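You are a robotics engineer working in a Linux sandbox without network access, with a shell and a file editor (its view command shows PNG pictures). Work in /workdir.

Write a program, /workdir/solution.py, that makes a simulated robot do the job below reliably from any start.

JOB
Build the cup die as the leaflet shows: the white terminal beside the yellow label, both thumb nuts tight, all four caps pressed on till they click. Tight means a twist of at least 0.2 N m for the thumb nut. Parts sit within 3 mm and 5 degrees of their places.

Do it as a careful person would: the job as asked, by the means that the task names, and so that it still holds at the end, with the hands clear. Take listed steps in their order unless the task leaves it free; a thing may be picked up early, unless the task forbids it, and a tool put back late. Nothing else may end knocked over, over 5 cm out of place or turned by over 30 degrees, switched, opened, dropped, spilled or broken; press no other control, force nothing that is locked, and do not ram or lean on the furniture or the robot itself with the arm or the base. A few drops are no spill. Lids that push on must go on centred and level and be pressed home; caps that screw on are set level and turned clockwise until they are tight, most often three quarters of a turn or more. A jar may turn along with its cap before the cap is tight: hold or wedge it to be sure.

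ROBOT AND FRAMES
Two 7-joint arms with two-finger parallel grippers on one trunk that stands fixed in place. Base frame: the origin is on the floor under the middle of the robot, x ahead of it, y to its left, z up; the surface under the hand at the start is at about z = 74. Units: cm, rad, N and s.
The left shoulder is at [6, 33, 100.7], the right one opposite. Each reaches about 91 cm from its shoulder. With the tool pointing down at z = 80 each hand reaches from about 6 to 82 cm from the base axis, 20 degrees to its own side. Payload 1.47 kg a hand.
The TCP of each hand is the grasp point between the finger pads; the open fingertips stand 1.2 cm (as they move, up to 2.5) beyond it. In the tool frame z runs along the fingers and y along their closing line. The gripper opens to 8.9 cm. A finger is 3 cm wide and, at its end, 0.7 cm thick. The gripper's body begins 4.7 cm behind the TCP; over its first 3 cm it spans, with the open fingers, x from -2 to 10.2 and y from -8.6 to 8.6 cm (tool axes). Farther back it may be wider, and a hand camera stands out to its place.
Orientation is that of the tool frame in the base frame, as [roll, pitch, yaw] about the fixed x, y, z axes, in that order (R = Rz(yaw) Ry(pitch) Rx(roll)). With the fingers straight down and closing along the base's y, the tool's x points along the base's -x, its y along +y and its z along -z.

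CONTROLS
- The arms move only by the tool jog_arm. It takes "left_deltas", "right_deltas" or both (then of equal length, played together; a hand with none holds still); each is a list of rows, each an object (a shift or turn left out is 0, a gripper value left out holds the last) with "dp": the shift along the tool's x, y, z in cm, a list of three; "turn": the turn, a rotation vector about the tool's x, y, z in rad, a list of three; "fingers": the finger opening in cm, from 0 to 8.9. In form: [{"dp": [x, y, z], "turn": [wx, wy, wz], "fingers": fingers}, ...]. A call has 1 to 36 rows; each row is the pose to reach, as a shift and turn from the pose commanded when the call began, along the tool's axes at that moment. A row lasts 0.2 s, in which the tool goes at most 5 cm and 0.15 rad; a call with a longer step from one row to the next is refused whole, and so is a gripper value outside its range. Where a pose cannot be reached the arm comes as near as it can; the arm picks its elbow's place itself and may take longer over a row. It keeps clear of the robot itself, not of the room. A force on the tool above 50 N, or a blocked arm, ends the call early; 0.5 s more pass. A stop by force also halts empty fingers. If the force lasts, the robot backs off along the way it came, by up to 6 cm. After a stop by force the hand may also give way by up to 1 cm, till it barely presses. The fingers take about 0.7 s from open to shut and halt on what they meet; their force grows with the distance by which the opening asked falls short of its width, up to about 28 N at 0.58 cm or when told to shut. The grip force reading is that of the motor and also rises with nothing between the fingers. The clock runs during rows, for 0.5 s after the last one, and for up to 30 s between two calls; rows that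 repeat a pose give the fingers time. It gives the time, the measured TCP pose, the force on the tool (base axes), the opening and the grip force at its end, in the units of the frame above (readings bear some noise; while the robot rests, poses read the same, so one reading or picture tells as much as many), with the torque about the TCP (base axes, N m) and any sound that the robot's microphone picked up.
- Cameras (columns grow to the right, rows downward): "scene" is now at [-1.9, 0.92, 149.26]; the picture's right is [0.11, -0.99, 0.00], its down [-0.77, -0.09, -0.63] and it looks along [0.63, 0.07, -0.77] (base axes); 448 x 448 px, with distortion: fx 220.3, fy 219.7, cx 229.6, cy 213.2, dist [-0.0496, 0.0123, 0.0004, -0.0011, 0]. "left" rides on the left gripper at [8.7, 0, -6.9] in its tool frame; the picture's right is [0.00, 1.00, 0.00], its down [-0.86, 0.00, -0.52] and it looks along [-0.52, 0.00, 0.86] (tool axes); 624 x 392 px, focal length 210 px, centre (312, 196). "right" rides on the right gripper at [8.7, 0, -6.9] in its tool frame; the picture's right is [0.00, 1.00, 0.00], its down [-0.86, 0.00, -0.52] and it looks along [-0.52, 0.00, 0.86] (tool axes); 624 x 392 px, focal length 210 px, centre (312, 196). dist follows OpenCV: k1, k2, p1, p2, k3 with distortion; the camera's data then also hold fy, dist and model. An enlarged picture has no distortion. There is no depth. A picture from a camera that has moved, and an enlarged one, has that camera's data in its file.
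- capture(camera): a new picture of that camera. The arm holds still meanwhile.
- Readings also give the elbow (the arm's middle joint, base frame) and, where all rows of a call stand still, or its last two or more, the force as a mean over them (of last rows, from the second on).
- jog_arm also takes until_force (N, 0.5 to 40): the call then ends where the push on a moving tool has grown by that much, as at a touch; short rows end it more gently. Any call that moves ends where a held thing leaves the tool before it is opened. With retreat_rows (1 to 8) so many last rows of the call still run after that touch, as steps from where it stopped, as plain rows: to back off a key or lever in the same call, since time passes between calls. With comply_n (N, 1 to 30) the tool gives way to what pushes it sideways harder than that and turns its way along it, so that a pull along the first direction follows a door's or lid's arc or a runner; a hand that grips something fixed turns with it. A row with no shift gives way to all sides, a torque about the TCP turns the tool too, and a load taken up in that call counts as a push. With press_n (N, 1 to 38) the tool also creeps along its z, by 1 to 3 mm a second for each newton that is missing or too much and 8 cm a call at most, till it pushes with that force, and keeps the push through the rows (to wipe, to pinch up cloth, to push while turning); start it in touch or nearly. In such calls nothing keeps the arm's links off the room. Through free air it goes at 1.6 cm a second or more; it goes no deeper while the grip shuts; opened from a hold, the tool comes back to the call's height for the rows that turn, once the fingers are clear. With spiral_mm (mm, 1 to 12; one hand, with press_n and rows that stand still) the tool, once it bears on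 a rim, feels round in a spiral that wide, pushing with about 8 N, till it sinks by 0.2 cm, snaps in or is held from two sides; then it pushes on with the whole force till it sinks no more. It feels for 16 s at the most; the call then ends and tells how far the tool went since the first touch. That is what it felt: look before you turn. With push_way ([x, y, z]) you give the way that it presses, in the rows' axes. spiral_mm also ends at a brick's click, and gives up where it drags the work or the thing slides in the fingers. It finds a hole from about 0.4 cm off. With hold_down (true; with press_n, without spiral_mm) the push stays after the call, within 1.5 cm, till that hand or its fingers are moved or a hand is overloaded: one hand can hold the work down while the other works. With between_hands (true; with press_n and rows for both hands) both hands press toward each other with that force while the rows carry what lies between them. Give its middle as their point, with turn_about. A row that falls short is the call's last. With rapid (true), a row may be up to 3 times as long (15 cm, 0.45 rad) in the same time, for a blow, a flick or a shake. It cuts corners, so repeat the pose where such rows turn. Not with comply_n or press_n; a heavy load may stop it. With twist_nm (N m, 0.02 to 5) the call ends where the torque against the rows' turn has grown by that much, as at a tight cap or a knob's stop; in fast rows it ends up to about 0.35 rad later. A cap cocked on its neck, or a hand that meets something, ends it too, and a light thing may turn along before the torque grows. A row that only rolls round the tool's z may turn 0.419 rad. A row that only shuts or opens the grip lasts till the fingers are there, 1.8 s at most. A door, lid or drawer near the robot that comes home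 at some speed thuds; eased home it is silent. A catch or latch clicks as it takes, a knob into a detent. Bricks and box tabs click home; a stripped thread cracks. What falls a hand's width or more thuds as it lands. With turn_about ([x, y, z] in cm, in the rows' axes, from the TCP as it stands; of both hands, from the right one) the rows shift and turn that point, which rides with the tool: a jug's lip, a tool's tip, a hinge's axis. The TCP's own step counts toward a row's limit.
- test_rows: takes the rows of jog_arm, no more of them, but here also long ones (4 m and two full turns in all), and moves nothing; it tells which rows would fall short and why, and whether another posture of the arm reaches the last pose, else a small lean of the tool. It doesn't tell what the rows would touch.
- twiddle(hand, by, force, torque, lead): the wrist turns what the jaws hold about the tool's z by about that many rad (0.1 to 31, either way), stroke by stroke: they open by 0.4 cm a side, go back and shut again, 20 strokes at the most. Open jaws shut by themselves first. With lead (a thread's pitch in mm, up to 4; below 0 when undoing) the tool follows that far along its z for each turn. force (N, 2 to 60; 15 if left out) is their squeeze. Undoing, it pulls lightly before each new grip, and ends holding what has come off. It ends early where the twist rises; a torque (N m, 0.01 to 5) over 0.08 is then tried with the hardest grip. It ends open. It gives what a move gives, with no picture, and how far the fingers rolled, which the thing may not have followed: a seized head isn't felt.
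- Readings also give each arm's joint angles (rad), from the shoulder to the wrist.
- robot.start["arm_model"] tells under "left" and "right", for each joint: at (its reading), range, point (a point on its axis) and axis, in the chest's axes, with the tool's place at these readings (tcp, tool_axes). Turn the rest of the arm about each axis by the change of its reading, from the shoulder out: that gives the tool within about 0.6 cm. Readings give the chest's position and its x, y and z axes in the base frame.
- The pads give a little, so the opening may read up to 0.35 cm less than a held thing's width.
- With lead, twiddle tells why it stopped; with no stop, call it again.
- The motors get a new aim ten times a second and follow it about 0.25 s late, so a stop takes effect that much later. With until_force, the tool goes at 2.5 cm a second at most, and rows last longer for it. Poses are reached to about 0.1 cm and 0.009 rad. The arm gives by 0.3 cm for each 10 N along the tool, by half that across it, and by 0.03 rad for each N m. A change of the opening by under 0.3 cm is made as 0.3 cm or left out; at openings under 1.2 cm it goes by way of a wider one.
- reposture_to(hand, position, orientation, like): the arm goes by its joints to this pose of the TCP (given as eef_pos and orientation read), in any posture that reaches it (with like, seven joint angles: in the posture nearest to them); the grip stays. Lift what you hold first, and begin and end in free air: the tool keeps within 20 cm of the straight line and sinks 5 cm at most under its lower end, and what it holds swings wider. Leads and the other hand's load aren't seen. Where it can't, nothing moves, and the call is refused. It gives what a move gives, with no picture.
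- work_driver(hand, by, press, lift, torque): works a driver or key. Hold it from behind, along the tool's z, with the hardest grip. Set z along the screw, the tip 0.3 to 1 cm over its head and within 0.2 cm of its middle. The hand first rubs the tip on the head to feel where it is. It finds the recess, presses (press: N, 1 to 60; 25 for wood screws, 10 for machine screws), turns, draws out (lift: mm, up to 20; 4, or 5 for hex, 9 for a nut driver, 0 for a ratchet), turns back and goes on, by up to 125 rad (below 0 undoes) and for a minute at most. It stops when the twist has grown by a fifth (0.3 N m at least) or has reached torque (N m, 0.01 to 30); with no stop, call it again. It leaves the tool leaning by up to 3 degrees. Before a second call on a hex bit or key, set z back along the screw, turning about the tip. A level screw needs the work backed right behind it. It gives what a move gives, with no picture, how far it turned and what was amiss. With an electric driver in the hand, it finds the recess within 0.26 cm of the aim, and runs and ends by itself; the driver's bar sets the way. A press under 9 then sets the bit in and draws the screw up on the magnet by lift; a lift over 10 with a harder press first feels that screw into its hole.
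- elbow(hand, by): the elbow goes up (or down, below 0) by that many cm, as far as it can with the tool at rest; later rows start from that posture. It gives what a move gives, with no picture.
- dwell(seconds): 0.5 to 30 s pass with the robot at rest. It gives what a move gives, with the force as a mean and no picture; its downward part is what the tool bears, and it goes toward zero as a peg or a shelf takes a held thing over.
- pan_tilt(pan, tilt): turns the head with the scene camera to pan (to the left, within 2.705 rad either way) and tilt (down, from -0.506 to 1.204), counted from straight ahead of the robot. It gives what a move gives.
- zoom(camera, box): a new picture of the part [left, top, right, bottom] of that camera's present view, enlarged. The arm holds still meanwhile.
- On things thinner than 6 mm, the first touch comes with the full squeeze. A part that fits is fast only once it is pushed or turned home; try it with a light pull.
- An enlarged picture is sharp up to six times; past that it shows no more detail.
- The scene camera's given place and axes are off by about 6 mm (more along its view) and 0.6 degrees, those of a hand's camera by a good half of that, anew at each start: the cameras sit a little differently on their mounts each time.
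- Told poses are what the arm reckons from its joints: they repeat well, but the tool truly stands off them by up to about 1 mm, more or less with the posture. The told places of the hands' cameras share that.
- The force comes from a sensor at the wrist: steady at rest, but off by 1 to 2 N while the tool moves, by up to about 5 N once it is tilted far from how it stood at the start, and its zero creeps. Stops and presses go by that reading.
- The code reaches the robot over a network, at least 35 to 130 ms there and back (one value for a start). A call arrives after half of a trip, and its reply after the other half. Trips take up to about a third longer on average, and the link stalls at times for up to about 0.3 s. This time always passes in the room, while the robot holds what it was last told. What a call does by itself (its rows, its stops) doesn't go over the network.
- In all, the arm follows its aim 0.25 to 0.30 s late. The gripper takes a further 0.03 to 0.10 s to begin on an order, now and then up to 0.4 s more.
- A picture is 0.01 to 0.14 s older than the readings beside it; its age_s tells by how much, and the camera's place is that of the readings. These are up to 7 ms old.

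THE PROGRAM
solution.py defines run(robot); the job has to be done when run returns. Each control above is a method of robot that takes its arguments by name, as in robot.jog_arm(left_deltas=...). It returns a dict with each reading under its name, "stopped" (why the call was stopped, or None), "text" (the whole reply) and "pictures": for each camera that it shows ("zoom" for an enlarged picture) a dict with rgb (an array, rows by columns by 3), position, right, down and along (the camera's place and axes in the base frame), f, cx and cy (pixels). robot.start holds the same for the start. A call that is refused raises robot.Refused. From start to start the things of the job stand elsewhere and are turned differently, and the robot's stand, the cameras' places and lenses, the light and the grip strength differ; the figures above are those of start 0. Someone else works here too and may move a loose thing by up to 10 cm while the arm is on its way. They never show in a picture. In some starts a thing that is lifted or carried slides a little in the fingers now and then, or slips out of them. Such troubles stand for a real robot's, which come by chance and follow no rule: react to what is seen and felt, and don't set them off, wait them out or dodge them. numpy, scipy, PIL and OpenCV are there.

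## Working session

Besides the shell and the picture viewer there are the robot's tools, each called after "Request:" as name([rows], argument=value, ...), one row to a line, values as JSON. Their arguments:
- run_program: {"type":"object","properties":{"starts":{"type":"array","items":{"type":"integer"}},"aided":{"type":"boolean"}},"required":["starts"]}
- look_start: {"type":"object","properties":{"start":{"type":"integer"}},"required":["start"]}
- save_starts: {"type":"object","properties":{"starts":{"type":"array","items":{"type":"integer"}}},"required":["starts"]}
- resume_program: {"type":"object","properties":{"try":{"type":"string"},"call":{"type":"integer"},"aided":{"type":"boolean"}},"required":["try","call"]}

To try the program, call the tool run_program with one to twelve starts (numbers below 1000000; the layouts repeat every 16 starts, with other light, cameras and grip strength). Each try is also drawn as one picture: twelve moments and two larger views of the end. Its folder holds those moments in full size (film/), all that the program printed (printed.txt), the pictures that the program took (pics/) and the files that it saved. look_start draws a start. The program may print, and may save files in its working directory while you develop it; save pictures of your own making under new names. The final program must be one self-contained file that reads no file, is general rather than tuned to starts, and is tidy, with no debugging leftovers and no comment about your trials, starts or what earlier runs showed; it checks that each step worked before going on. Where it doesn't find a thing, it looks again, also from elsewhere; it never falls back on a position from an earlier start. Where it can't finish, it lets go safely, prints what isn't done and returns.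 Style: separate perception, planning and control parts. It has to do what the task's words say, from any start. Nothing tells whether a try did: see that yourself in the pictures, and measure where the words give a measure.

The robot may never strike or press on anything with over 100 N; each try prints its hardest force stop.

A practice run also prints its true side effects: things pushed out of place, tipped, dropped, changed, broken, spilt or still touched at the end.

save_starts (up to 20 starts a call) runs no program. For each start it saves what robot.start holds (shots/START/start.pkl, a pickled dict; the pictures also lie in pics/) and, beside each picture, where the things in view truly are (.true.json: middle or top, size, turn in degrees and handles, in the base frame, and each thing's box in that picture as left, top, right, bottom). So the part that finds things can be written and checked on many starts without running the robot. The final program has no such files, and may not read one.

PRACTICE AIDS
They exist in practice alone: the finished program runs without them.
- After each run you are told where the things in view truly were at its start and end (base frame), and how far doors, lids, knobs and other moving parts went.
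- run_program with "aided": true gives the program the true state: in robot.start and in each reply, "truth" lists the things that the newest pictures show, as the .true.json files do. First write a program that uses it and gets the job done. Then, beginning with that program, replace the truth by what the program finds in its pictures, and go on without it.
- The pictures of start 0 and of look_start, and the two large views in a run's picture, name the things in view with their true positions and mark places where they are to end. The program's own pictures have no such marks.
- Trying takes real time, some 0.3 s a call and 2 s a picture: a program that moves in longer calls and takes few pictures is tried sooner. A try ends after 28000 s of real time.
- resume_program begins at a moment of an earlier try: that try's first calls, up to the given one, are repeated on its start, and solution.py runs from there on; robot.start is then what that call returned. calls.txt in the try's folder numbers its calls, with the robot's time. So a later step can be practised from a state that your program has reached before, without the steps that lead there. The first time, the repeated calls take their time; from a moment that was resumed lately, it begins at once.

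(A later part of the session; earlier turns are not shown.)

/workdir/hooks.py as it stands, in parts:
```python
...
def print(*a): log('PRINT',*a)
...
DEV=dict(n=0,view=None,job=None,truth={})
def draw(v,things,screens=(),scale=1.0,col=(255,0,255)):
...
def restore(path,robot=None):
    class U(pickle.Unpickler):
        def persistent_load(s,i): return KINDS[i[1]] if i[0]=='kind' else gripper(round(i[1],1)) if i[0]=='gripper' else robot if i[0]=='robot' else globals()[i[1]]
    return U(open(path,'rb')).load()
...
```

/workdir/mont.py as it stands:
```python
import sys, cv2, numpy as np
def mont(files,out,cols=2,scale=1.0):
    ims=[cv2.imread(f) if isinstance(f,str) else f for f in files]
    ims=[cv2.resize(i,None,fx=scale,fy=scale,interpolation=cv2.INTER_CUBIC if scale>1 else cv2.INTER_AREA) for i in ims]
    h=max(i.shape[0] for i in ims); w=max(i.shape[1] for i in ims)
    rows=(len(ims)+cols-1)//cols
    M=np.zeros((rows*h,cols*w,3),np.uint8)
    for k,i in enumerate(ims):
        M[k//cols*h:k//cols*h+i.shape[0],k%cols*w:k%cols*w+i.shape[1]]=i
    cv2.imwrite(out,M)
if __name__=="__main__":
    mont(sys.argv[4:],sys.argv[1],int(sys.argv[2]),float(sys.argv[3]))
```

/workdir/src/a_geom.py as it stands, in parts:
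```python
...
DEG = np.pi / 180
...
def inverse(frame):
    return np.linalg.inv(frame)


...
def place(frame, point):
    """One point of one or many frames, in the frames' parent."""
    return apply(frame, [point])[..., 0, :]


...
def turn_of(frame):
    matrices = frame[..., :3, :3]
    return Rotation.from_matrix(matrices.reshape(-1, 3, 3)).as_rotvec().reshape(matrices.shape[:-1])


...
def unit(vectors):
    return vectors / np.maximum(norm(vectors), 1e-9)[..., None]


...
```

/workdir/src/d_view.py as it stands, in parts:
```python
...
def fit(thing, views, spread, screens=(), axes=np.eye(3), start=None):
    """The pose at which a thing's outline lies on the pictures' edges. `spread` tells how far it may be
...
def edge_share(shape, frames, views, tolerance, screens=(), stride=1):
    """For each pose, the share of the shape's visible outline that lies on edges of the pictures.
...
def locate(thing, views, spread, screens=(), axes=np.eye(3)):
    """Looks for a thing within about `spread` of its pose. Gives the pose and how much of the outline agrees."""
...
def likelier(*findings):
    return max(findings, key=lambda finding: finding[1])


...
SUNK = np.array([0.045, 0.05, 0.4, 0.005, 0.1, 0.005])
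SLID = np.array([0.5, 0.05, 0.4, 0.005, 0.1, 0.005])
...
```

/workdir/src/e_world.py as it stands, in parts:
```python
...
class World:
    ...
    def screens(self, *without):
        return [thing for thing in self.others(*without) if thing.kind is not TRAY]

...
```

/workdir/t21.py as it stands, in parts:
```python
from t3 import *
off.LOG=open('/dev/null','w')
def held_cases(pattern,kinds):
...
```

```bash
cd /workdir && cat src/d_view.py
```

```text
# ======================================================================================
# Perception
# ======================================================================================

DIRECTIONS = 8

# Lowest and highest redness, yellowness and brightness; see View.shades.
COLOURS = {name: np.array(limits) for name, limits in {
    "wood": [(0.15, 0.15, -9), (0.32, 0.6, 9)],
    "brown": [(0.3, 0.0, -9), (0.8, 0.5, 9)],
    "red": [(0.75, -0.3, -9), (9, 0.6, 9)],
    "teal": [(-9, -0.4, -9), (-0.18, 0.1, 9)],
    "brass": [(0.1, 0.75, -9), (0.55, 9, 9)],
    "yellow": [(0.15, 0.7, -9), (0.45, 9, 9)],
    "pale yellow": [(0.05, 0.5, -9), (0.22, 1.2, 9)],
    "steel": [(-0.15, -0.1, -9), (0.2, 0.35, 9)],
    "black": [(-0.2, -0.25, -9), (0.2, 0.25, -0.3)],
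    "white": [(-0.12, -0.1, 0.1), (0.15, 0.3, 9)],
    "dark": [(-9, -9, -9), (9, 9, -0.25)],
}.items()}


@dataclass(eq=False)
class Lens:
    """How a hand's camera truly sits on its mount, and its colour cast."""
    error: np.ndarray = field(default_factory=pose)
    grey: np.ndarray = field(default_factory=lambda: np.ones(3))


class View:
    """One picture with its camera, the fingers that stand in it, and its edges and colours."""

    def __init__(self, picture, lens, width):
        self.lens = lens
        self.told = pose_from_axes(picture["position"], [picture[axis] for axis in ("right", "down", "along")])
        self.tool = self.told @ inverse(CAMERA_MOUNT)
        self.fingers = Thing(gripper(round(width, 1)), self.tool)
        self.focal = picture["f"]
        self.middle = np.array([picture["cx"], picture["cy"]]) - 0.5
        self.rgb = cv2.GaussianBlur(np.asarray(picture["rgb"], np.float32), (0, 0), 0.9)
        self.size = np.array(self.rgb.shape[1::-1])
        self.tones = 16 * np.sqrt(self.rgb + 10)

    @property
    def frame(self):
        return self.told @ self.lens.error

    def project(self, points):
        """Pixels of points, and how many pixels a centimetre spans there."""
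        local = (points - origin(self.frame)) @ self.frame[:3, :3]
        scale = self.focal / np.maximum(local[..., 2], 0.1)
        return local[..., :2] * scale[..., None] + self.middle, scale

    def ground(self, height, stride):
        """For every few pixels, row by row, the point at which the ray comes down to this height."""
        pixels = grid(*(np.arange(0, size, stride) for size in self.size[::-1]))[:, ::-1]
        rays = rotate(self.frame, np.c_[(pixels - self.middle) / self.focal, np.ones(len(pixels))])
        return origin(self.frame) + rays * (height - origin(self.frame)[2]) / np.minimum(rays[:, 2:], -0.01)

    def holds(self, pixels, border=3):
        return ((pixels > border) & (pixels < self.size - 1 - border)).all(-1)

    def clear(self, points, screens):
        """Whether neither the fingers nor any of the screening things hides each point."""
        eye, free = origin(self.frame), np.ones(len(points), bool)
        for thing in (self.fingers, *screens):
            near = norm(np.cross(unit(points - eye), thing.centre - eye)) < thing.kind.shape.radius
            if near.any():
                local = inverse(thing.pose)
                margin = 0.1 if thing is self.fingers else -0.04
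                free[near] &= ~thing.kind.shape.hides(apply(local, points[near]), place(local, eye), margin)
        return free

    def lookup(self, pixels):
        column, row = np.moveaxis(np.clip(pixels + 0.5, 0, self.size - 1).astype(int), -1, 0)
        return row, column

    @cached_property
    def slopes(self):
        """The steepest of the three colours' slopes along the columns and rows, and the level of the grain."""
        both = np.stack([cv2.Sobel(self.tones, cv2.CV_32F, *order, scale=1 / 8) for order in ((1, 0), (0, 1))], -1)
        steepest = np.take_along_axis(both, norm(both).argmax(-1)[..., None, None], 2)[:, :, 0]
        return steepest, max(0.35, float(np.median(norm(steepest))))

    @cached_property
    def edge_gaps(self):
        """For each edge direction, the distance in pixels to the nearest edge that runs that way."""
        slopes, grain = self.slopes
        across, down = (np.ascontiguousarray(100 * slopes[..., i]).astype(np.int16) for i in range(2))
        edges = cv2.Canny(across, down, 250 * grain, 450 * grain, L2gradient=True) > 0
        direction = np.arctan2(slopes[..., 0], -slopes[..., 1])
        others = [~edges | (np.abs(wrap(2 * direction - double)) > 46 * DEG) for double in around(DIRECTIONS)]
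        gaps = [cv2.distanceTransform(mask.astype(np.uint8), cv2.DIST_L2, 3) for mask in others]
        return np.minimum(gaps, 1000).astype(np.float16)

    def edge_gap(self, points, tangents):
        """Distance in cm from points to the picture's edges that run along their tangents."""
        pixels, scale = self.project(points)
        way = self.project(points + 0.01 * tangents)[0] - pixels
        direction = np.round(np.arctan2(way[..., 1], way[..., 0]) * DIRECTIONS / np.pi).astype(int) % DIRECTIONS
        return np.maximum(self.edge_gaps[(direction, *self.lookup(pixels))] - 0.5, 0) / scale

    def edge_offsets(self, pixels, normals, window):
        """How far along each normal the likeliest edge lies, in pixels, and whether there is one."""
        steps = np.arange(-int(window) - 2, int(window) + 3)
        line = pixels[:, None] + steps[:, None] * normals[:, None]
        along = normals[:, None, ::-1] * (1, -1)
        profile = np.mean([cv2.remap(self.tones, (line + side * along).astype(np.float32), None, cv2.INTER_LINEAR,
                                     borderMode=cv2.BORDER_REPLICATE) for side in (-1.5, 0, 1.5)], 0)
        slope = norm(profile[:, 2:] - profile[:, :-2]) / (2 * self.slopes[1])
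        before, peak, after, steps = slope[:, :-2], slope[:, 1:-1], slope[:, 2:], steps[2:-2]
        merit = np.where((peak >= before) & (peak > after) & (peak > 3), np.minimum(peak, 15), 0)
        merit = merit * np.exp(-0.5 * (steps / (0.6 * window)) ** 2)
        best = np.arange(len(merit)), merit.argmax(1)
        between = 0.5 * (before - after)[best] / np.minimum((before - 2 * peak + after)[best], -1e-6)
        return steps[best[1]] + between, merit[best] > 0

    @cached_property
    def shades(self):
        """Per pixel: redness, yellowness and brightness, on log scales."""
        red, green, blue = np.moveaxis(np.log((self.rgb + 3) / self.lens.grey), -1, 0)
        brightness = np.maximum(red, green)
        return np.stack([red - green, green - blue, brightness - np.median(brightness)], -1)

    def tint(self, points, colour):
        """From 0 to 1, how well the picture's colour at each point agrees with a named colour."""
        low, high = COLOURS[colour]
        pixels = self.lookup(self.project(points)[0])
        shades = self.shades[pixels]
        if colour == "brass":       # it pales where it gleams
            shades = shades * (1 + 1.3 * np.maximum(shades[..., 2:] - 0.4, 0))
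        beyond = np.maximum(np.maximum(low - shades, shades - high), 0) / (0.08, 0.12, 0.2)
        glare = colour in ("brass", "steel") and self.rgb[pixels].max(-1, initial=0) > 235
        return np.maximum(np.exp(-np.sum(beyond ** 2, -1)), glare)


def edge_equations(view, shape, frame, screens, window):
    """Matches a posed shape's outline to the picture. Gives the points, the ways in which a shift of
    theirs would show, the shifts that the picture asks for (cm), and the weights of these."""
    points, tangents, shown = (item[0] for item in shape.outline(place(inverse(frame), origin(view.frame))[None]))
    points, tangents = apply(frame, points[shown]), rotate(frame, tangents[shown])
    shown = view.holds(view.project(points)[0]) & view.clear(points, screens)
    points, tangents = points[shown], tangents[shown]
    if not len(points):
        return points, points, np.zeros(0), np.zeros(0)
    pixels, scale = view.project(points)
    ways = unit(np.cross(tangents, points - origin(view.frame)))
    along = unit(view.project(points + 0.01 * tangents)[0] - pixels)
    normals = along[:, ::-1] * (1, -1)
    gains = np.sum((view.project(points + 0.01 * ways)[0] - pixels) * normals, 1) / 0.01
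    window = np.clip(window * np.median(scale), 1.6, 40)
    offsets, found = view.edge_offsets(pixels, normals, window)
    noise = np.hypot(0.3 * window / scale, 0.01)
    weights = found / (1 + (offsets / (0.4 * window)) ** 2) ** 2 / noise ** 2 * min(1, 60 / len(points))
    return points, ways, offsets / gains, weights


def moved(frame, pivot, change):
    """A frame after a shift and a turn about `pivot`, given as six numbers in the base's axes."""
    return pose(pivot + change[..., :3], change[..., 3:]) @ pose(-pivot) @ frame


def fit(thing, views, spread, screens=(), axes=np.eye(3), start=None):
    """The pose at which a thing's outline lies on the pictures' edges. `spread` tells how far it may be
    from where it is thought to be: three shifts and three turns, along `axes`."""
    basis = np.kron(np.eye(2), axes)
    prior = basis @ np.diag(1 / np.square(spread)) @ basis.T
    frame = thing.pose if start is None else start
    for width in (0.15, 0.15, 0.1, 0.07, 0.05, 0.03, 0.03):
        centre = place(frame, thing.kind.shape.centre)
        normal, right = prior.copy(), -prior @ np.r_[centre - thing.centre, turn_of(frame @ inverse(thing.pose))]
        for view in views:
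            points, ways, shifts, weights = edge_equations(view, thing.kind.shape, frame, screens, width)
            rows = np.c_[ways, np.cross(points - centre, ways)]
            normal += rows.T @ (weights[:, None] * rows)
            right += rows.T @ (weights * shifts)
        frame = moved(frame, centre, np.linalg.solve(normal, right))
    if thing.kind.round:
        frame = pose(origin(frame), swing(thing.pose[:3, 2], frame[:3, 2])) @ pose(turn=turn_of(thing.pose))
    return frame


def edge_share(shape, frames, views, tolerance, screens=(), stride=1):
    """For each pose, the share of the shape's visible outline that lies on edges of the pictures.
    Where only a little of the outline is visible, the share counts for less."""
    hits, seen, whole = np.zeros(len(frames)), np.zeros(len(frames)), np.ones(len(frames))
    for view in views:
        pixels, scale = view.project(place(frames, shape.centre))
        near = view.holds(pixels, -shape.radius * scale[:, None]) & (scale < view.focal)
        if not near.any():
            continue
        points, tangents, shown = shape.outline(place(inverse(frames[near]), origin(view.frame)), stride)
        points, tangents = apply(frames[near], points), rotate(frames[near], tangents)
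        whole[near] = shown.sum(1)
        shown &= view.holds(view.project(points)[0])
        shown[shown] = view.clear(points[shown], screens)
        hits[near] += np.sum(shown * np.exp(-(view.edge_gap(points, tangents) / tolerance) ** 2), 1)
        seen[near] += shown.sum(1)
    return hits / np.maximum(seen, np.minimum(0.3 * whole, 150 / stride))


def average_over(views, points, measure, least=0.3):
    """Mean of a measure over each row of points and the views that hold them, counted as `least` views or more."""
    total, count = np.zeros(len(points)), np.zeros(len(points))
    for view in views:
        inside = view.holds(view.project(points)[0])
        rows = inside.any(1)
        total[rows] += np.sum(measure(view, rows) * inside[rows], 1)
        count += inside.sum(1)
    return total / np.maximum(count, least * points.shape[1])


def colour_share(colour, patch_points, frames, views):
    points = apply(frames, patch_points)
    return average_over(views, points, lambda view, rows: view.tint(points[rows], colour))


def locate(thing, views, spread, screens=(), axes=np.eye(3)):
    """Looks for a thing within about `spread` of its pose. Gives the pose and how much of the outline agrees."""
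    shape, spread, basis = thing.kind.shape, np.asarray(spread), np.kron(np.eye(2), axes)
    random, levers = np.random.default_rng(0), np.repeat([1, shape.radius], 3)
    middle, scatter, stride = np.zeros(6), spread, np.clip(len(shape.points) // 100, 1, 12)
    for _ in range(5):
        changes = np.r_[[middle], middle + scatter * random.normal(size=(160, 6))]
        tolerance = np.clip(0.5 * np.max(scatter * levers), 0.05, 0.6)
        merit = edge_share(shape, moved(thing.pose, thing.centre, changes @ basis.T), views, tolerance, screens, stride)
        best = changes[np.argsort(0.004 * norm(changes / spread) ** 2 - merit)[:12]]
        middle, scatter = best[:4].mean(0), 0.7 * best.std(0) + 0.15 * scatter
    starts = thing.pose, moved(thing.pose, thing.centre, basis @ middle)
    frames = np.array([fit(thing, views, spread, screens, axes, start) for start in starts])
    shares = edge_share(shape, frames, views, 0.07, screens)
    return frames[shares.argmax()], shares.max()


def likelier(*findings):
    return max(findings, key=lambda finding: finding[1])


def calibrate(lens, base, views, spread):
    """Finds how a camera sits on its mount, and the die base's pose, from views of the base all round.
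    Gives the share of the base's outline that then agrees with the views."""
    matches = []
    for view in views:
        frame, share = locate(base, [view], spread * np.array([1, 1, 1, 0.01, 0.01, 0.03]))
        points, ways, shifts, weights = edge_equations(view, base.kind.shape, frame, (), 0.05)
        rays = unit(points + shifts[:, None] * ways - origin(view.frame))
        planes = unit(ways - rays * np.sum(ways * rays, 1)[:, None]) @ view.frame[:3, :3]
        matches.append((view, apply(inverse(frame), points), planes, weights * share ** 4))
    prior = np.array([3, 3, 3, 0.002, 0.002, 0.1, 0.4, 0.4, 0.7, 0.005, 0.005, 0.005]) ** -2
    for outlier in np.geomspace(2, 0.1, 8):
        normal = np.diag(prior)
        right = -prior * np.r_[0, 0, 0, swing(Z, base.pose[:3, 2]), origin(lens.error), turn_of(lens.error)]
        for view, model, planes, weights in matches:
            points, ways = apply(base.pose, model), rotate(view.frame, planes)
            seen = apply(inverse(view.frame), points)
            shifts = -np.sum(seen * planes, 1)
            weights = 0.1 * weights / (1 + (shifts / outlier) ** 2)
            rows = np.c_[ways, np.cross(points - base.centre, ways), -planes, -np.cross(seen, planes)]
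            normal += rows.T @ (weights[:, None] * rows)
            right += rows.T @ (weights * shifts)
        change = np.linalg.solve(normal, right)
        base.pose = moved(base.pose, base.centre, change[:6])
        lens.error = lens.error @ pose(change[6:9], change[9:])
    return edge_share(base.kind.shape, base.pose[None], views, 0.1)[0]


def looks_right(kind, frames, views):
    """From 0 to 1, how well the colours at each pose agree with this kind of thing."""
    merit = colour_share(kind.colour, kind.shape.paint, frames, views)
    if kind.mark:
        colour, *patches = kind.mark
        merit *= 0.3 + 0.7 * np.max([colour_share(colour, points, frames, views) for points in patches], 0)
    return merit


def attitudes(kind, tumbled):
    """Poses in which a kind of thing can rest on z = 0, its middle over the origin."""
    if not kind.round:
        turns = spin(Z, around(72)[:36 if kind.reversible else 72])
    elif not tumbled:
        turns = pose()[None]
    else:
        lying = spin(Z, around(24)[:12 if kind.two_faced else 24]) @ spin(Y, kind.shape.lying)
        turns = np.r_[[pose()], lying] if kind.two_faced else np.r_[[pose(), spin(Y, np.pi)], lying]
    turns = turns @ pose(-kind.shape.centre)
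    return raised(turns, -apply(turns, kind.shape.points)[..., 2].min(1))


def suggest(kind, view, spots, turns):
    """Poses over the given spots at which one picture shows roughly this thing's colour and top edges."""
    spots = spots[view.holds(view.project(spots + kind.shape.centre[2] * Z)[0])]
    frames, merits = [np.zeros((0, 4, 4))], [np.zeros(0)]
    for turn in turns:
        hopeful = spots[view.tint(spots[:, None] + apply(turn, kind.shape.paint[:8]), kind.colour).mean(1) > 0.45]
        points, tangents, shown = (item[0] for item in kind.shape.outline(place(inverse(turn), 35 * Z)[None]))
        some = np.random.default_rng(0).permutation(np.flatnonzero(shown))[:20]
        gaps = view.edge_gap(hopeful[:, None] + apply(turn, points[some]), rotate(turn, tangents[some]))
        merit = np.exp(-(gaps / (0.25 if kind.round else 0.6)) ** 2).mean(1)
        best = np.argsort(-merit)[:60]
        frames.append(pose(hopeful[best]) @ turn)
        merits.append(merit[best])
    return np.concatenate(frames)[np.argsort(-np.concatenate(merits))[:60]]


def rummage(kind, clues, spots, hints, screens, relief):
    """Poses in any attitude, around the given spots or near the hinted poses, that explain the clues (a map for each
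    view) and the edges. Random guesses are bettered step by step, while the poorest of them drop out."""
    shape, views, random = kind.shape, list(clues), np.random.default_rng(0)
    half, stride = (shape.high - shape.low) / 2, max(1, len(shape.points) // 70)
    steps = np.r_[np.sqrt(half * half.mean()), half.mean() / np.hypot(np.roll(half, 1), np.roll(half, 2))]
    flips = pose(turn=np.pi * np.r_[np.zeros((24, 3)), np.eye(3)]) @ pose(-shape.centre)

    def clue(points):
        def measure(view, rows):
            return clues[view][view.lookup(view.project(points[rows])[0])]

        return average_over(views, points, measure, len(views) - 1)

    def merit(frames, tolerance):
        points = apply(frames, shape.paint)
        colour = clue(points) * np.minimum(1.3 - relief.buried(points), 1)
        return colour * edge_share(shape, frames, views, tolerance, screens, stride) if tolerance else colour

    def better(frames, scatter, tolerance=0):
        sizes = scatter * steps * random.uniform(0.2, 1.5, (len(frames), len(flips), 1))
        changes = sizes * random.normal(size=sizes.shape) * (np.arange(len(flips)) > 0)[:, None]
        guesses = frames[:, None] @ pose(shape.centre + changes[..., :3], changes[..., 3:]) @ flips
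        merits = merit(guesses.reshape(-1, 4, 4), tolerance * np.sqrt(shape.radius)).reshape(len(frames), -1)
        return guesses[np.arange(len(frames)), merits.argmax(1)][np.argsort(-merits.max(1))]

    def polish(frames):
        stages = (0.3, 0.3, 50), (0.2, 0.25, 25), (0.15, 0.2, 12), (0.1, 0.15, 8), (0.05, 0.1, 3)
        for scatter, tolerance, kept in stages:
            frames = better(frames, scatter, tolerance)[:kept]
        spread = 0.25 * np.repeat([1, 1.5 / shape.radius], 3)
        return [locate(Thing(kind, frame), views, spread, screens)[0] for frame in frames]

    spots = spots[np.argsort(-clue(spots[:, None]))[:int(100 * shape.radius)]]
    frames = pose(random.choice(spots, 20000), Rotation.random(20000, random).as_rotvec())
    frames = frames @ pose(-shape.centre - half * random.uniform(-0.6, 0.6, (20000, 3)))
    frames = better(better(frames[np.argsort(-merit(frames, 0))[:300]], 0.5)[:200], 0.3)
    return np.concatenate([polish(frames[:100])] + [polish(better(np.array([hint] * 80), 0.7, 0.35)) for hint in hints])


# How far a held thing may be off, along the pads, across them and downward: just after it was taken,
# after it has sunk under its own weight, and at worst.
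UNMOVED = np.array([0.1, 0.05, 0.002, 0.002, 0.002, 0.003])
SUNK = np.array([0.045, 0.05, 0.4, 0.005, 0.1, 0.005])
SLID = np.array([0.5, 0.05, 0.4, 0.005, 0.1, 0.005])


def play(kind):
    """How far a roughly known, resting thing may be off: three shifts and three turns."""
    return np.array([0.3, 0.3, 0.08, 0.01, 0.01, 0.12] if kind.round else [0.5, 0.5, 0.12, 0.02, 0.02, 0.03])
```

```bash
cd /workdir && cat hooks.py | head -150; cat off.py; ls runs/027_start68/o | sed -n '1,400p' | grep -E '^42[7-9]|^43[0-6]'
```

```text
# dev only: logging, overlays, checkpoints. exec'd after src/*.py
import pickle, sys, time, os, glob, re, traceback, builtins
LOG=open('log.txt','a',buffering=1)
np.set_printoptions(precision=2,suppress=True,linewidth=200)
T0=time.time(); CAP=9000
def log(*a): builtins.print(re.sub(r'\[ +','[',re.sub(r'(?<=\S) +',' ',' '.join(str(x) for x in a))),file=LOG)
def print(*a): log('PRINT',*a)
KINDS={k.name:k for k in list(globals().values()) if isinstance(k,Kind)}
DEV=dict(n=0,view=None,job=None,truth={})
def draw(v,things,screens=(),scale=1.0,col=(255,0,255)):
    im=cv2.resize((255*(v.rgb[...,::-1]/255)**.75).astype('u1'),None,fx=scale,fy=scale,interpolation=cv2.INTER_CUBIC)
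    for t in things:
        px,sc=v.project(t.centre)
        if not v.holds(px,-t.kind.shape.radius*sc): continue
        P,Tn,ok=t.kind.shape.outline(place(inverse(t.pose),origin(v.frame))[None]); P=apply(t.pose,P[0][ok[0]]); P=P[v.clear(P,[s for s in screens if s is not t])]
        uv=v.project(P)[0]
        for u in uv[v.holds(uv,0)]: cv2.circle(im,tuple(int(x) for x in ((u+.5)*scale-.5)*16),14,col,-1,cv2.LINE_AA,4)
    return im
def flush():
    if DEV['view'] is None: return
    n,v,extra=DEV['view']; DEV['view']=None; W=DEV['job'].world
    os.makedirs('o',exist_ok=True); im=draw(v,W.things,W.screens())
    cv2.putText(im,str(n),(5,20),0,.7,(0,255,0),2); cv2.imwrite('o/%03d.jpg'%n,im)
class Proxy:
    def __init__(s,r): s.r=r; s.start=r.start; s.Refused=r.Refused; s.note(r.start)
    def note(s,rep):
        tr=rep.get('truth')
        if tr: DEV['truth']=tr['things'] if isinstance(tr,dict) else tr
    def __getattr__(s,name):
        def call(**k):
            flush(); DEV['n']+=1
            if time.time()-T0>CAP: raise SystemExit('time cap')
            rep=getattr(s.r,name)(**k); s.note(rep)
            h=k.get('hand') or k.get('camera') or ('left' if 'left_deltas' in k else 'right')
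            rows=k.get(h+'_deltas'); opt={a:b for a,b in k.items() if a not in('hand','camera','box','position','orientation','like','push_way') and not a.endswith('_deltas')}
            if 'heard' in rep['text'] and 'heard' not in rep: log('NO HEARD KEY',list(rep))
            if name=='zoom' or DEV.get('quiet'): return rep
            line='%d %s%s'%(DEV['n'],h[0].upper(),'' if name=='jog_arm' else ' '+name[:7])+(' %dr'%len(rows) if rows else '')+(' f%.1f'%rows[-1]['fingers'] if rows and 'fingers' in rows[-1] else '')+''.join(' %s=%s'%(a[:6],round(b,2)) for a,b in opt.items())
            if h+'_eef_pos' in rep:
                line+=' p%s F%s w%.2f'%(np.array(rep[h+'_eef_pos']),np.round(rep[h+'_force'],1),rep[h+'_gripper_width'])
                if abs(rep[h+'_joint angles'][2])>.8: line+=' j3=%.1f'%rep[h+'_joint angles'][2]
                if rep['stopped']: line+=' STOP '+re.sub(r'stopped in row| \(\w+ hand\)|; the commanded pose.*','',str(rep['stopped'])).replace('the force on the tool changed by as much as was asked','touch')
                rest=[l for l in rep['text'].split('\n') if l.strip() and not re.match(r'(time|left.|right.|chest|head pan|truth|stopped|moved|done|stops so)',l)]
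                rest+=[l for l in rep['text'].split('\n') if re.match(r'(left|right) (?!joints allow)',l)]
                if rest: line+=' | '+' / '.join(rest)[:400]
                line=re.sub(r'\[ +','[',re.sub(' +',' ',line))
            log(line); return rep
        return call
_picture=Hand.picture
def picture(self,point,span):
    before=self.tool; v=_picture(self,point,span); DEV['view']=(DEV['n'],v,None); d=inverse(before)@v.tool
    if norm(origin(d))>.12 or norm(turn_of(d))>.008: log('   tool off',origin(d),(turn_of(d)*1000).round(0))
    if os.environ.get('KEEP') or KEEP: keep('o/%03d.pkl'%DEV['n'],dict(job=DEV['job'],view=v,hand=self))
    return v
Hand.picture=picture
def terr(kind,frame):
    c=place(frame,kind.shape.centre); tr=[x for x in DEV['truth'] if x['name']==kind.name and norm(c-x['centre'])<2]
    return ' err%s'%(c-tr[0]['centre']) if tr else ''
def wrapm(cls,name,after):
    f=getattr(cls,name)
    def g(self,*a,**k):
        t=time.time(); r=f(self,*a,**k); after(self,r,time.time()-t,*a,**k); return r
    setattr(cls,name,g)
def wrapf(name,after):
    f=globals()[name]
    def g(*a,**k):
        t=time.time(); r=f(*a,**k); after(r,time.time()-t,*a,**k); return r
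    globals()[name]=g
def caller(d=3): return sys._getframe(d).f_code.co_name
def lh(T):
    l,h=lean_and_heading(T); return 'p%s head %.0f tilt %.0f'%(origin(T),h/DEG,np.arcsin(T[2,0])/DEG)
def a_locate(r,dt,thing,views,spread,screens=(),axes=np.eye(3)):
    c=caller()
    if c in('refine','calibrate','sight_held','polish'): DEV['share']=r[1]; return
    log('   locate[%s] %s share %.2f d%s turn%s%s'%(c,thing.kind.name,r[1],(place(r[0],thing.kind.shape.centre)-thing.centre)@axes,(turn_of(r[0]@inverse(thing.pose))@axes/DEG).round(1),terr(thing.kind,r[0])))
wrapf('locate',a_locate)
wrapm(World,'refine',lambda s,r,dt,t,v: caller()!='best_match' and (caller()!='review' or r<.5) and log('   refine %s merit %.2f at %s lean %.1f%s'%(t.kind.name,r,t.centre,angle_between(t.pose[:3,2],Z)/DEG,terr(t.kind,t.pose))))
wrapm(World,'search',lambda s,r,dt,kind,*a,**k: log('   search %s %s %.1fs'%(kind.name,r and '%s lean %.0f%s'%(r.centre,angle_between(r.pose[:3,2],Z)/DEG,terr(kind,r.pose)),dt)))
wrapf('calibrate',lambda r,dt,lens,base,*a: log('   calibrate %.2f'%r,origin(base.pose),origin(lens.error)))
wrapf('plan_pick',lambda r,dt,hands,w,t,*a: log('   plan_pick %s %.1fs'%(r and '%s cost %.1f direct %s %s hold %s'%(r.hand.side,r.cost,r.direct,lh(r.tool),origin(inverse(r.tool)@t.pose)),dt)))
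wrapf('plan_put',lambda r,dt,h,*a: log('   plan_put %s c%.1f %.1fs'%(r[0] is not None and lh(r[0]@inverse(h.hold)),r[1],dt)))
wrapm(Job,'sight_held',lambda s,r,dt,h,v: log('   held %.2f d%s turn%s%s'%(DEV['share'],place(r,h.held.kind.shape.centre)-place(h.hold,h.held.kind.shape.centre),(turn_of(r@inverse(h.hold))/DEG).round(1),terr(h.held.kind,h.tool@h.hold))))
class P(pickle.Pickler):
    def persistent_id(s,o):
        if isinstance(o,Kind): return ('kind',o.name) if o.name in KINDS else ('gripper',2*float(o.shape.boxes[4][0][1]))
        if isinstance(o,Proxy): return ('robot',0)
        if isinstance(o,type) and o.__name__ in MINE: return ('class',o.__name__)
    def reducer_override(s,o):
        if isinstance(o,View):
            return (object.__new__,(View,),{k:((v[:2,:2] if any(o is h.first_view for h in DEV['job'].hands) else v).astype('f2') if k in('rgb',) else v) for k,v in o.__dict__.items() if k not in('slopes','edge_gaps','shades','tones')})
        return NotImplemented
MINE={k for k,v in list(globals().items()) if isinstance(v,type) and v.__module__==Job.__module__}
def _setstate(s,d): s.__dict__.update(d); s.rgb=s.rgb.astype('f4'); s.tones=16*np.sqrt(s.rgb+10)
View.__setstate__=_setstate
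def keep(path,obj):
    os.makedirs(os.path.dirname(path),exist_ok=True)
    rep=[(h,h.reply) for h in DEV['job'].hands]
    for h,r in rep: h.reply={k:v for k,v in r.items() if k not in('pictures','truth','arm_model')}
    with open(path,'wb') as f: P(f).dump(obj)
def restore(path,robot=None):
    class U(pickle.Unpickler):
        def persistent_load(s,i): return KINDS[i[1]] if i[0]=='kind' else gripper(round(i[1],1)) if i[0]=='gripper' else robot if i[0]=='robot' else globals()[i[1]]
    return U(open(path,'rb')).load()
def mend(job):
    job.world.__dict__.pop('area',None); return job
def checkpoint(name):
    flush(); log('=== %s (checkpoint %d, real %.0fs)'%(name,DEV['n'],time.time()-T0)); keep('ck/%03d.pkl'%DEV['n'],DEV['job'])
_do=Job.do
def do(self,step):
    if step.done: return
    if DEV.pop('pending',False): raise Mishap('resumed')
    checkpoint(step.name); return _do(self,step)
Job.do=do
_survey=Job.survey
Job.survey=lambda s: None if DEV.get('resumed') else _survey(s)
_persist=Job.persist
def persist(self,name,action,remedy=None):
    def loud(f):
        def g():
            try: f()
            except Mishap as m:
                DEV.setdefault('mishaps',[]).append('%s@%d: %s'%(name,DEV['n'],m)); self.mishap=True; checkpoint('MISHAP %s: %s'%(name,m)); self.mishap=False
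                if len(DEV['mishaps'])>=MAXM: raise SystemExit
                raise
        return f and g
    return _persist(self,name,loud(action),loud(remedy))
Job.persist=persist
MAXM=40
_move=Hand.move
def move(self,path,fingers=None):
    rnd=DEV.setdefault('rnd',np.random.default_rng(int(time.time()*1000)%2**31))
    step=[s for s in DEV['job'].steps if not s.done][:1]; key=step and step[0].name
    if self.held and len(path)>9 and DEV.setdefault('drops',{}).get(key,0)<1 and rnd.random()<CHAOS*(1 if self.held.kind.round else 1.4):
        DEV['drops'][key]=1; k=int(rnd.integers(2,len(path)-1)); log('CHAOS drop',key,'row',k,'of',len(path),'at',place(path[k]@self.hold,self.held.kind.shape.centre))
        part=np.r_[path,path[-1:],path[-1:]][:k+3]
        if len(part)>36: self.follow(part[:20]); part=part[20:]
        steps=inverse(self.tool)@part; rows=[{"dp":s.tolist(),"turn":t.tolist()} for s,t in zip(origin(steps),turn_of(steps))]
        for r in rows[-3:]: r['fingers']=self.width+.9
        self.reply=self.call("jog_arm",**{self.side+"_deltas":rows}); self.resync(); self.grip(0); self.resync(); self.parked=False
        raise Mishap('chaos')
    return _move(self,path,fingers)
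Hand.move=move
wrapm(World,'review',lambda s,r,dt,v: log('   review missing',[k.name for k in s.missing()],'%.0fs'%dt))
wrapm(Scout,'scrutinise',lambda s,r,dt,t: log('   scrutinise',t.kind.name,r,'%.0fs'%dt))
wrapf('plan_drag',lambda r,dt,*a: log('   plan_drag',*r))
wrapm(World,'sight_part',lambda s,r,dt,step,v: log('   part',r is not None and origin(inverse(s.seat(step))@r)))
def dev_run(robot,resume=None,body=None):
    robot=Proxy(robot)
    if resume:
        DEV['n']=int(os.path.basename(resume)[:-4]); job=restore(resume,robot)
# offline: from off import *  (src + hooks, log to stdout)
import glob,os,sys
os.environ["OMP_NUM_THREADS"]="1"
for f in sorted(glob.glob('/workdir/src/*.py')): exec(compile(open(f).read(),f,'exec'))
KEEP=False; CHAOS=0
exec(open('/workdir/hooks.py').read().replace("open('log.txt','a',buffering=1)","sys.stdout").replace("def print(*a): log('PRINT',*a)",""))
from mont import mont
def R(n): return glob.glob('/workdir/runs/%03d_*'%n if isinstance(n,int) else '/workdir/runs/'+n+'*')[0].rstrip('/') if not str(n).endswith('/') else '/workdir/runs/'+n
427.jpg
427.pkl
429.jpg
429.pkl
432.jpg
432.pkl
435.jpg
435.pkl
```

```bash
cd /workdir && cat mont.py | head -30; python - <<'E'
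import cv2,numpy as np
ims=[cv2.imread(f'runs/027_start68/o/{n}.jpg') for n in (427,429,432,435)]
cv2.imwrite('v/a.png',np.vstack([np.hstack(ims[:2]),np.hstack(ims[2:])]))
E
```

```text
import sys, cv2, numpy as np
def mont(files,out,cols=2,scale=1.0):
    ims=[cv2.imread(f) if isinstance(f,str) else f for f in files]
    ims=[cv2.resize(i,None,fx=scale,fy=scale,interpolation=cv2.INTER_CUBIC if scale>1 else cv2.INTER_AREA) for i in ims]
    h=max(i.shape[0] for i in ims); w=max(i.shape[1] for i in ims)
    rows=(len(ims)+cols-1)//cols
    M=np.zeros((rows*h,cols*w,3),np.uint8)
    for k,i in enumerate(ims):
        M[k//cols*h:k//cols*h+i.shape[0],k%cols*w:k%cols*w+i.shape[1]]=i
    cv2.imwrite(out,M)
if __name__=="__main__":
    mont(sys.argv[4:],sys.argv[1],int(sys.argv[2]),float(sys.argv[3]))
```

View /workdir/v/a.png

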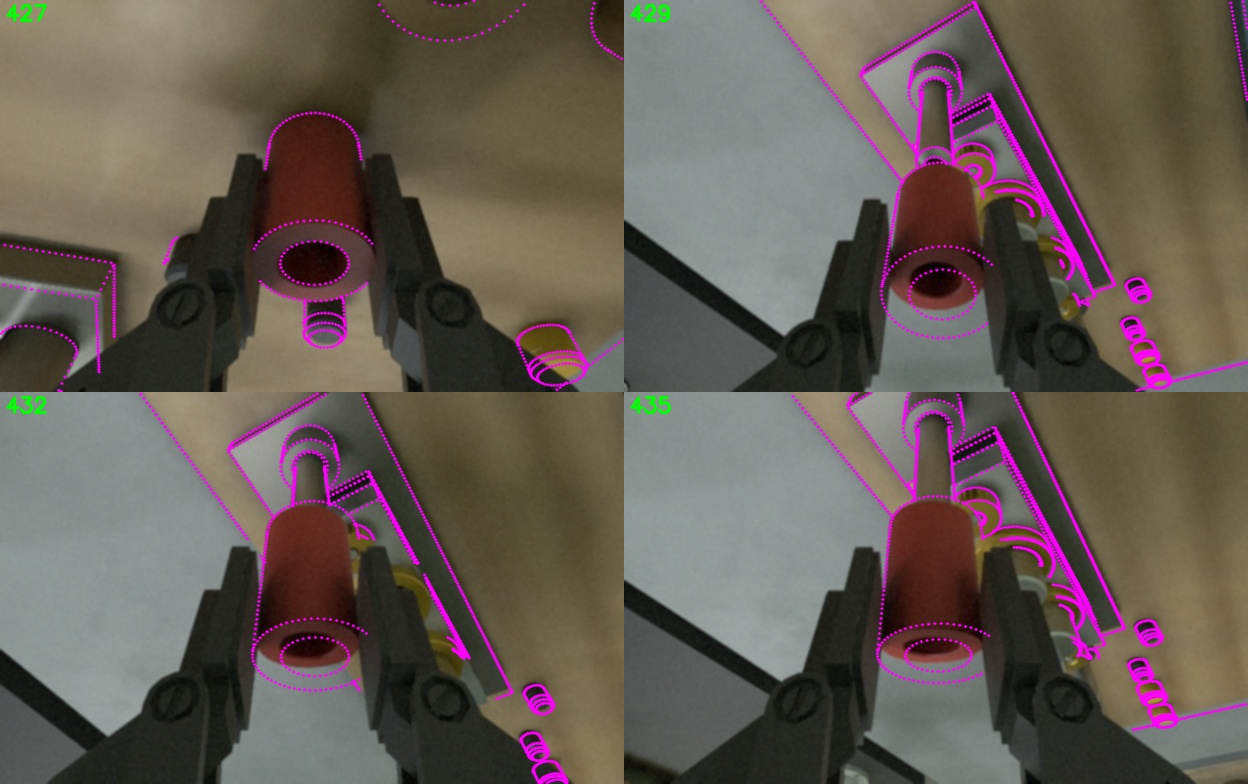

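```bash
cd /workdir && cat > t27.py <<'E'
from off import *
import off; off.LOG=open('/dev/null','w')
d=restore('runs/027_start68/o/427.pkl'); hold0=d['hand'].hold.copy()
ims=[]
for n in (429,432,435):
    d=restore('runs/027_start68/o/%d.pkl'%n); job,v,h=d['job'],d['view'],d['hand']; DEV['job']=job
    thing=h.held; thing.pose=v.tool@h.hold; W=job.world
    across=v.tool[:3,1]; along=unit(np.cross(across,Z)); axes=np.c_[along,across,np.cross(along,across)]; screens=W.screens(thing)
    for k in (.2,1,2,3):
        sp=SLID*k; sp[[1,3,5]]=SLID[[1,3,5]]
        f,s=locate(thing,[v],sp,screens,axes)
        g=fit(thing,[v],SUNK,screens,axes,f); s2=edge_share(thing.kind.shape,g[None],[v],.07,screens)[0]
        r=lambda f:(place(inverse(v.tool)@f,thing.kind.shape.centre)-place(hold0,thing.kind.shape.centre),turn_of(inverse(v.tool)@f@inverse(hold0))/DEG)
        print(n,k,'%.2f'%s,*r(f),'| %.2f'%s2,*r(g))
    ims.append(draw(v,[replace(thing,pose=f)]))
mont(ims,'v/a.png',2)
E
python t27.py
```

```text
429 0.2 0.39 [-0.14  0.26  0.04] [-0.16 -0.38  0.  ] | 0.39 [-0.07  0.27 -0.03] [-0.19 -0.52  0.  ]
429 1 0.50 [-0.69  0.13  0.89] [-0.17 -3.45  0.  ] | 0.32 [-0.05  0.17  0.09] [ 0.   -6.85  0.  ]
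429 2 0.66 [-1.06  0.03  1.66] [-0.   -9.42  0.01] | 0.23 [-0.04  0.01  0.64] [ -0.09 -13.04   0.01]
429 3 0.95 [-1.67  0.04  2.16] [-0.19  1.51 -0.  ] | 0.21 [-0.03  0.03  0.54] [-0.07 -2.12  0.  ]
432 0.2 0.38 [0.01 0.16 0.12] [ 0.06 -6.52  0.01] | 0.40 [-0.07  0.16  0.21] [ 0.09 -5.13  0.01]
432 1 0.54 [-0.6   0.15  0.72] [0.13 6.75 0.01] | 0.34 [-0.04  0.19  0.11] [0.08 4.33 0.01]
432 2 0.67 [-0.73  0.1   1.2 ] [ 0.05 13.99  0.01] | 0.57 [-0.12  0.18  0.75] [ 0.14 15.    0.01]
432 3 0.67 [-0.7   0.1   1.18] [ 0.09 14.05  0.01] | 0.57 [-0.12  0.18  0.75] [ 0.15 14.98  0.01]
435 0.2 0.33 [-0.04  0.16  0.12] [0.14 4.28 0.01] | 0.33 [-0.04  0.14  0.14] [0.11 4.43 0.01]
435 1 0.51 [-0.48  0.13  0.8 ] [ 0.41 12.84  0.01] | 0.36 [-0.03  0.19  0.3 ] [0.32 9.55 0.01]
435 2 0.64 [-0.12  0.17  0.86] [ 0.15 21.19  0.02] | 0.61 [-0.01  0.19  0.77] [ 0.23 21.07  0.02]
435 3 0.63 [-0.57  0.16  0.81] [ 0.04 34.78  0.04] | 0.50 [-0.02  0.2   0.41] [-0.01 34.83  0.04]
```

View /workdir/v/a.png

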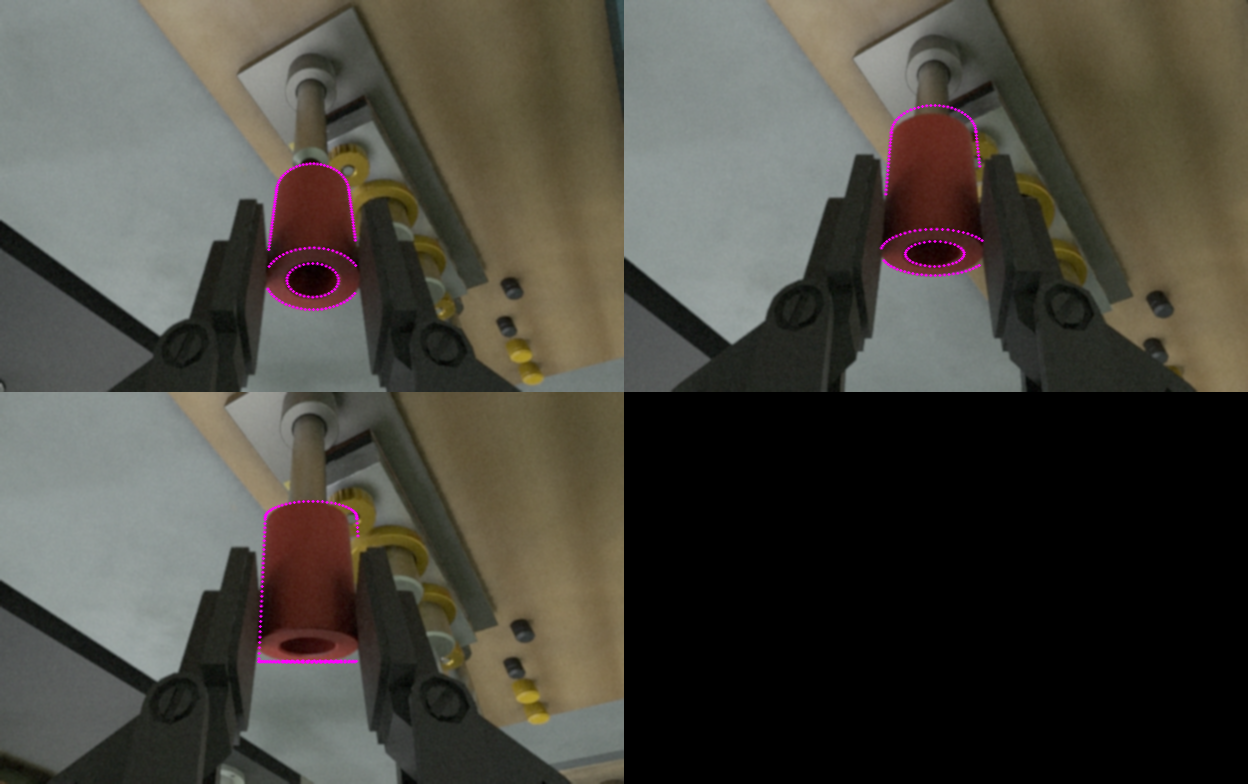

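```bash
cd /workdir && cat > t28.py <<'E'
from off import *
import off,sys; off.LOG=open('/dev/null','w')
rows=[]
for run in sys.argv[1:]:
  for p in sorted(glob.glob('runs/%s/o/*.pkl'%run)):
    d=restore(p); job,v,h=d['job'],d['view'],d['hand']; DEV['job']=job
    if not h.held or not h.loaded: continue
    thing=h.held; thing.pose=v.tool@h.hold; W=job.world
    across=v.tool[:3,1]; along=unit(np.cross(across,Z)); axes=np.c_[along,across,np.cross(along,across)]; screens=W.screens(thing)
    f,s=locate(thing,[v],SLID/5,screens,axes); s0=s; s1=s3=0
    if s<.8:
        a=locate(thing,[v],SLID,screens,axes); s1=a[1]; f,s=likelier((f,s),a)
    if s<.8:
        a=locate(thing,[v],SLID*(3,1,3,1,3,1),screens,axes); s3=a[1]; f,s=likelier((f,s),a)
    g=fit(thing,[v],SUNK,screens,axes,f); s2=edge_share(thing.kind.shape,g[None],[v],.07,screens)[0]
    r=lambda f:(place(f,thing.kind.shape.centre)-thing.centre)@axes
    rows.append((thing.kind.name,s,s2))
    if s0<.7 or s2<s-.12: print(run,p[-7:-4],thing.kind.name,'%.2f %.2f %.2f'%(s0,s1,s3),r(f),'| %.2f'%s2,r(g),flush=True)
for k in sorted({r[0] for r in rows}):
    a=np.array([r[1:] for r in rows if r[0]==k]); print(k,len(a),'min',a.min(0),'med',np.median(a,0))
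E
(python t28.py 027_start64 027_start66 027_start68 027_start69 > v/t28a.txt 2>&1 &) ; python t28.py 027_start71 027_start72 027_start73 027_start78 > v/t28b.txt 2>&1; sleep 20; cat v/t28a.txt v/t28b.txt
```

```text
027_start64 463 punch cap 0.58 0.58 0.58 [-1.35 -0.02  0.89] | 0.56 [ 0.    0.01 -0.02]
027_start64 467 punch cap 0.69 0.69 0.69 [-2.12 -0.04  1.66] | 0.15 [ 0.01  0.01 -0.26]
027_start68 301 cup punch 0.67 0.79 0.79 [ 0.15  0.03 -0.28] | 0.79 [ 0.09  0.03 -0.22]
027_start68 305 cup punch 0.67 0.79 0.79 [ 0.21  0.01 -0.29] | 0.75 [ 0.07  0.01 -0.13]
027_start68 379 guide pillar 0.67 0.70 0.70 [ 0.43  0.03 -0.18] | 0.64 [ 0.02 -0.   -0.05]
027_start68 429 rubber spring 0.20 0.50 0.95 [ 1.64  0.   -2.15] | 0.21 [-0.01 -0.01 -0.54]
027_start68 432 rubber spring 0.37 0.54 0.67 [ 0.52 -0.07 -1.17] | 0.57 [-0.01  0.01 -0.67]
027_start68 435 rubber spring 0.34 0.51 0.63 [ 0.58 -0.03 -0.66] | 0.50 [ 0.01  0.01 -0.31]
cavity block 12 min [0.82 0.84] med [0.89 0.89]
cup punch 24 min [0.79 0.75] med [0.85 0.85]
draw ring 24 min [0.9  0.89] med [0.92 0.92]
ejector plug 24 min [0.94 0.95] med [0.97 0.98]
guide pillar 24 min [0.7  0.64] med [0.81 0.8 ]
heater plate 12 min [0.85 0.85] med [0.89 0.9 ]
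insulating plate 12 min [0.85 0.86] med [0.93 0.93]
pillar cap 24 min [0.78 0.75] med [0.9 0.9]
punch cap 24 min [0.58 0.15] med [0.87 0.87]
punch plate 13 min [0.88 0.76] med [0.93 0.93]
rubber spring 28 min [0.63 0.21] med [0.92 0.91]
thumb nut 24 min [0.88 0.87] med [0.96 0.95]
027_start71 085 heater plate 0.38 0.92 0.00 [ 0.03  0.05 -0.94] | 0.92 [ 0.03  0.05 -0.93]
027_start71 211 cavity block 0.62 0.91 0.00 [ 0.09  0.05 -0.47] | 0.90 [ 0.09  0.05 -0.46]
027_start71 359 guide pillar 0.68 0.80 0.80 [ 0.28  0.06 -0.11] | 0.79 [ 0.05  0.04 -0.03]
027_start72 329 guide pillar 0.69 0.92 0.00 [ 0.26  0.08 -0.03] | 0.86 [0.05 0.06 0.02]
027_start72 383 punch plate 0.61 0.68 0.68 [-0.15 -0.01  0.34] | 0.68 [-0.02 -0.02  0.34]
cavity block 12 min [0.8 0.8] med [0.86 0.86]
cup punch 24 min [0.74 0.74] med [0.84 0.84]
draw ring 24 min [0.83 0.83] med [0.93 0.92]
ejector plug 25 min [0.8 0.8] med [0.96 0.96]
guide pillar 25 min [0.72 0.71] med [0.83 0.83]
heater plate 13 min [0.8  0.79] med [0.92 0.91]
insulating plate 12 min [0.74 0.74] med [0.91 0.92]
pillar cap 24 min [0.81 0.86] med [0.9  0.92]
punch cap 24 min [0.77 0.77] med [0.89 0.9 ]
punch plate 13 min [0.68 0.68] med [0.93 0.95]
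rubber spring 24 min [0.81 0.83] med [0.92 0.93]
thumb nut 24 min [0.88 0.91] med [0.97 0.97]
```

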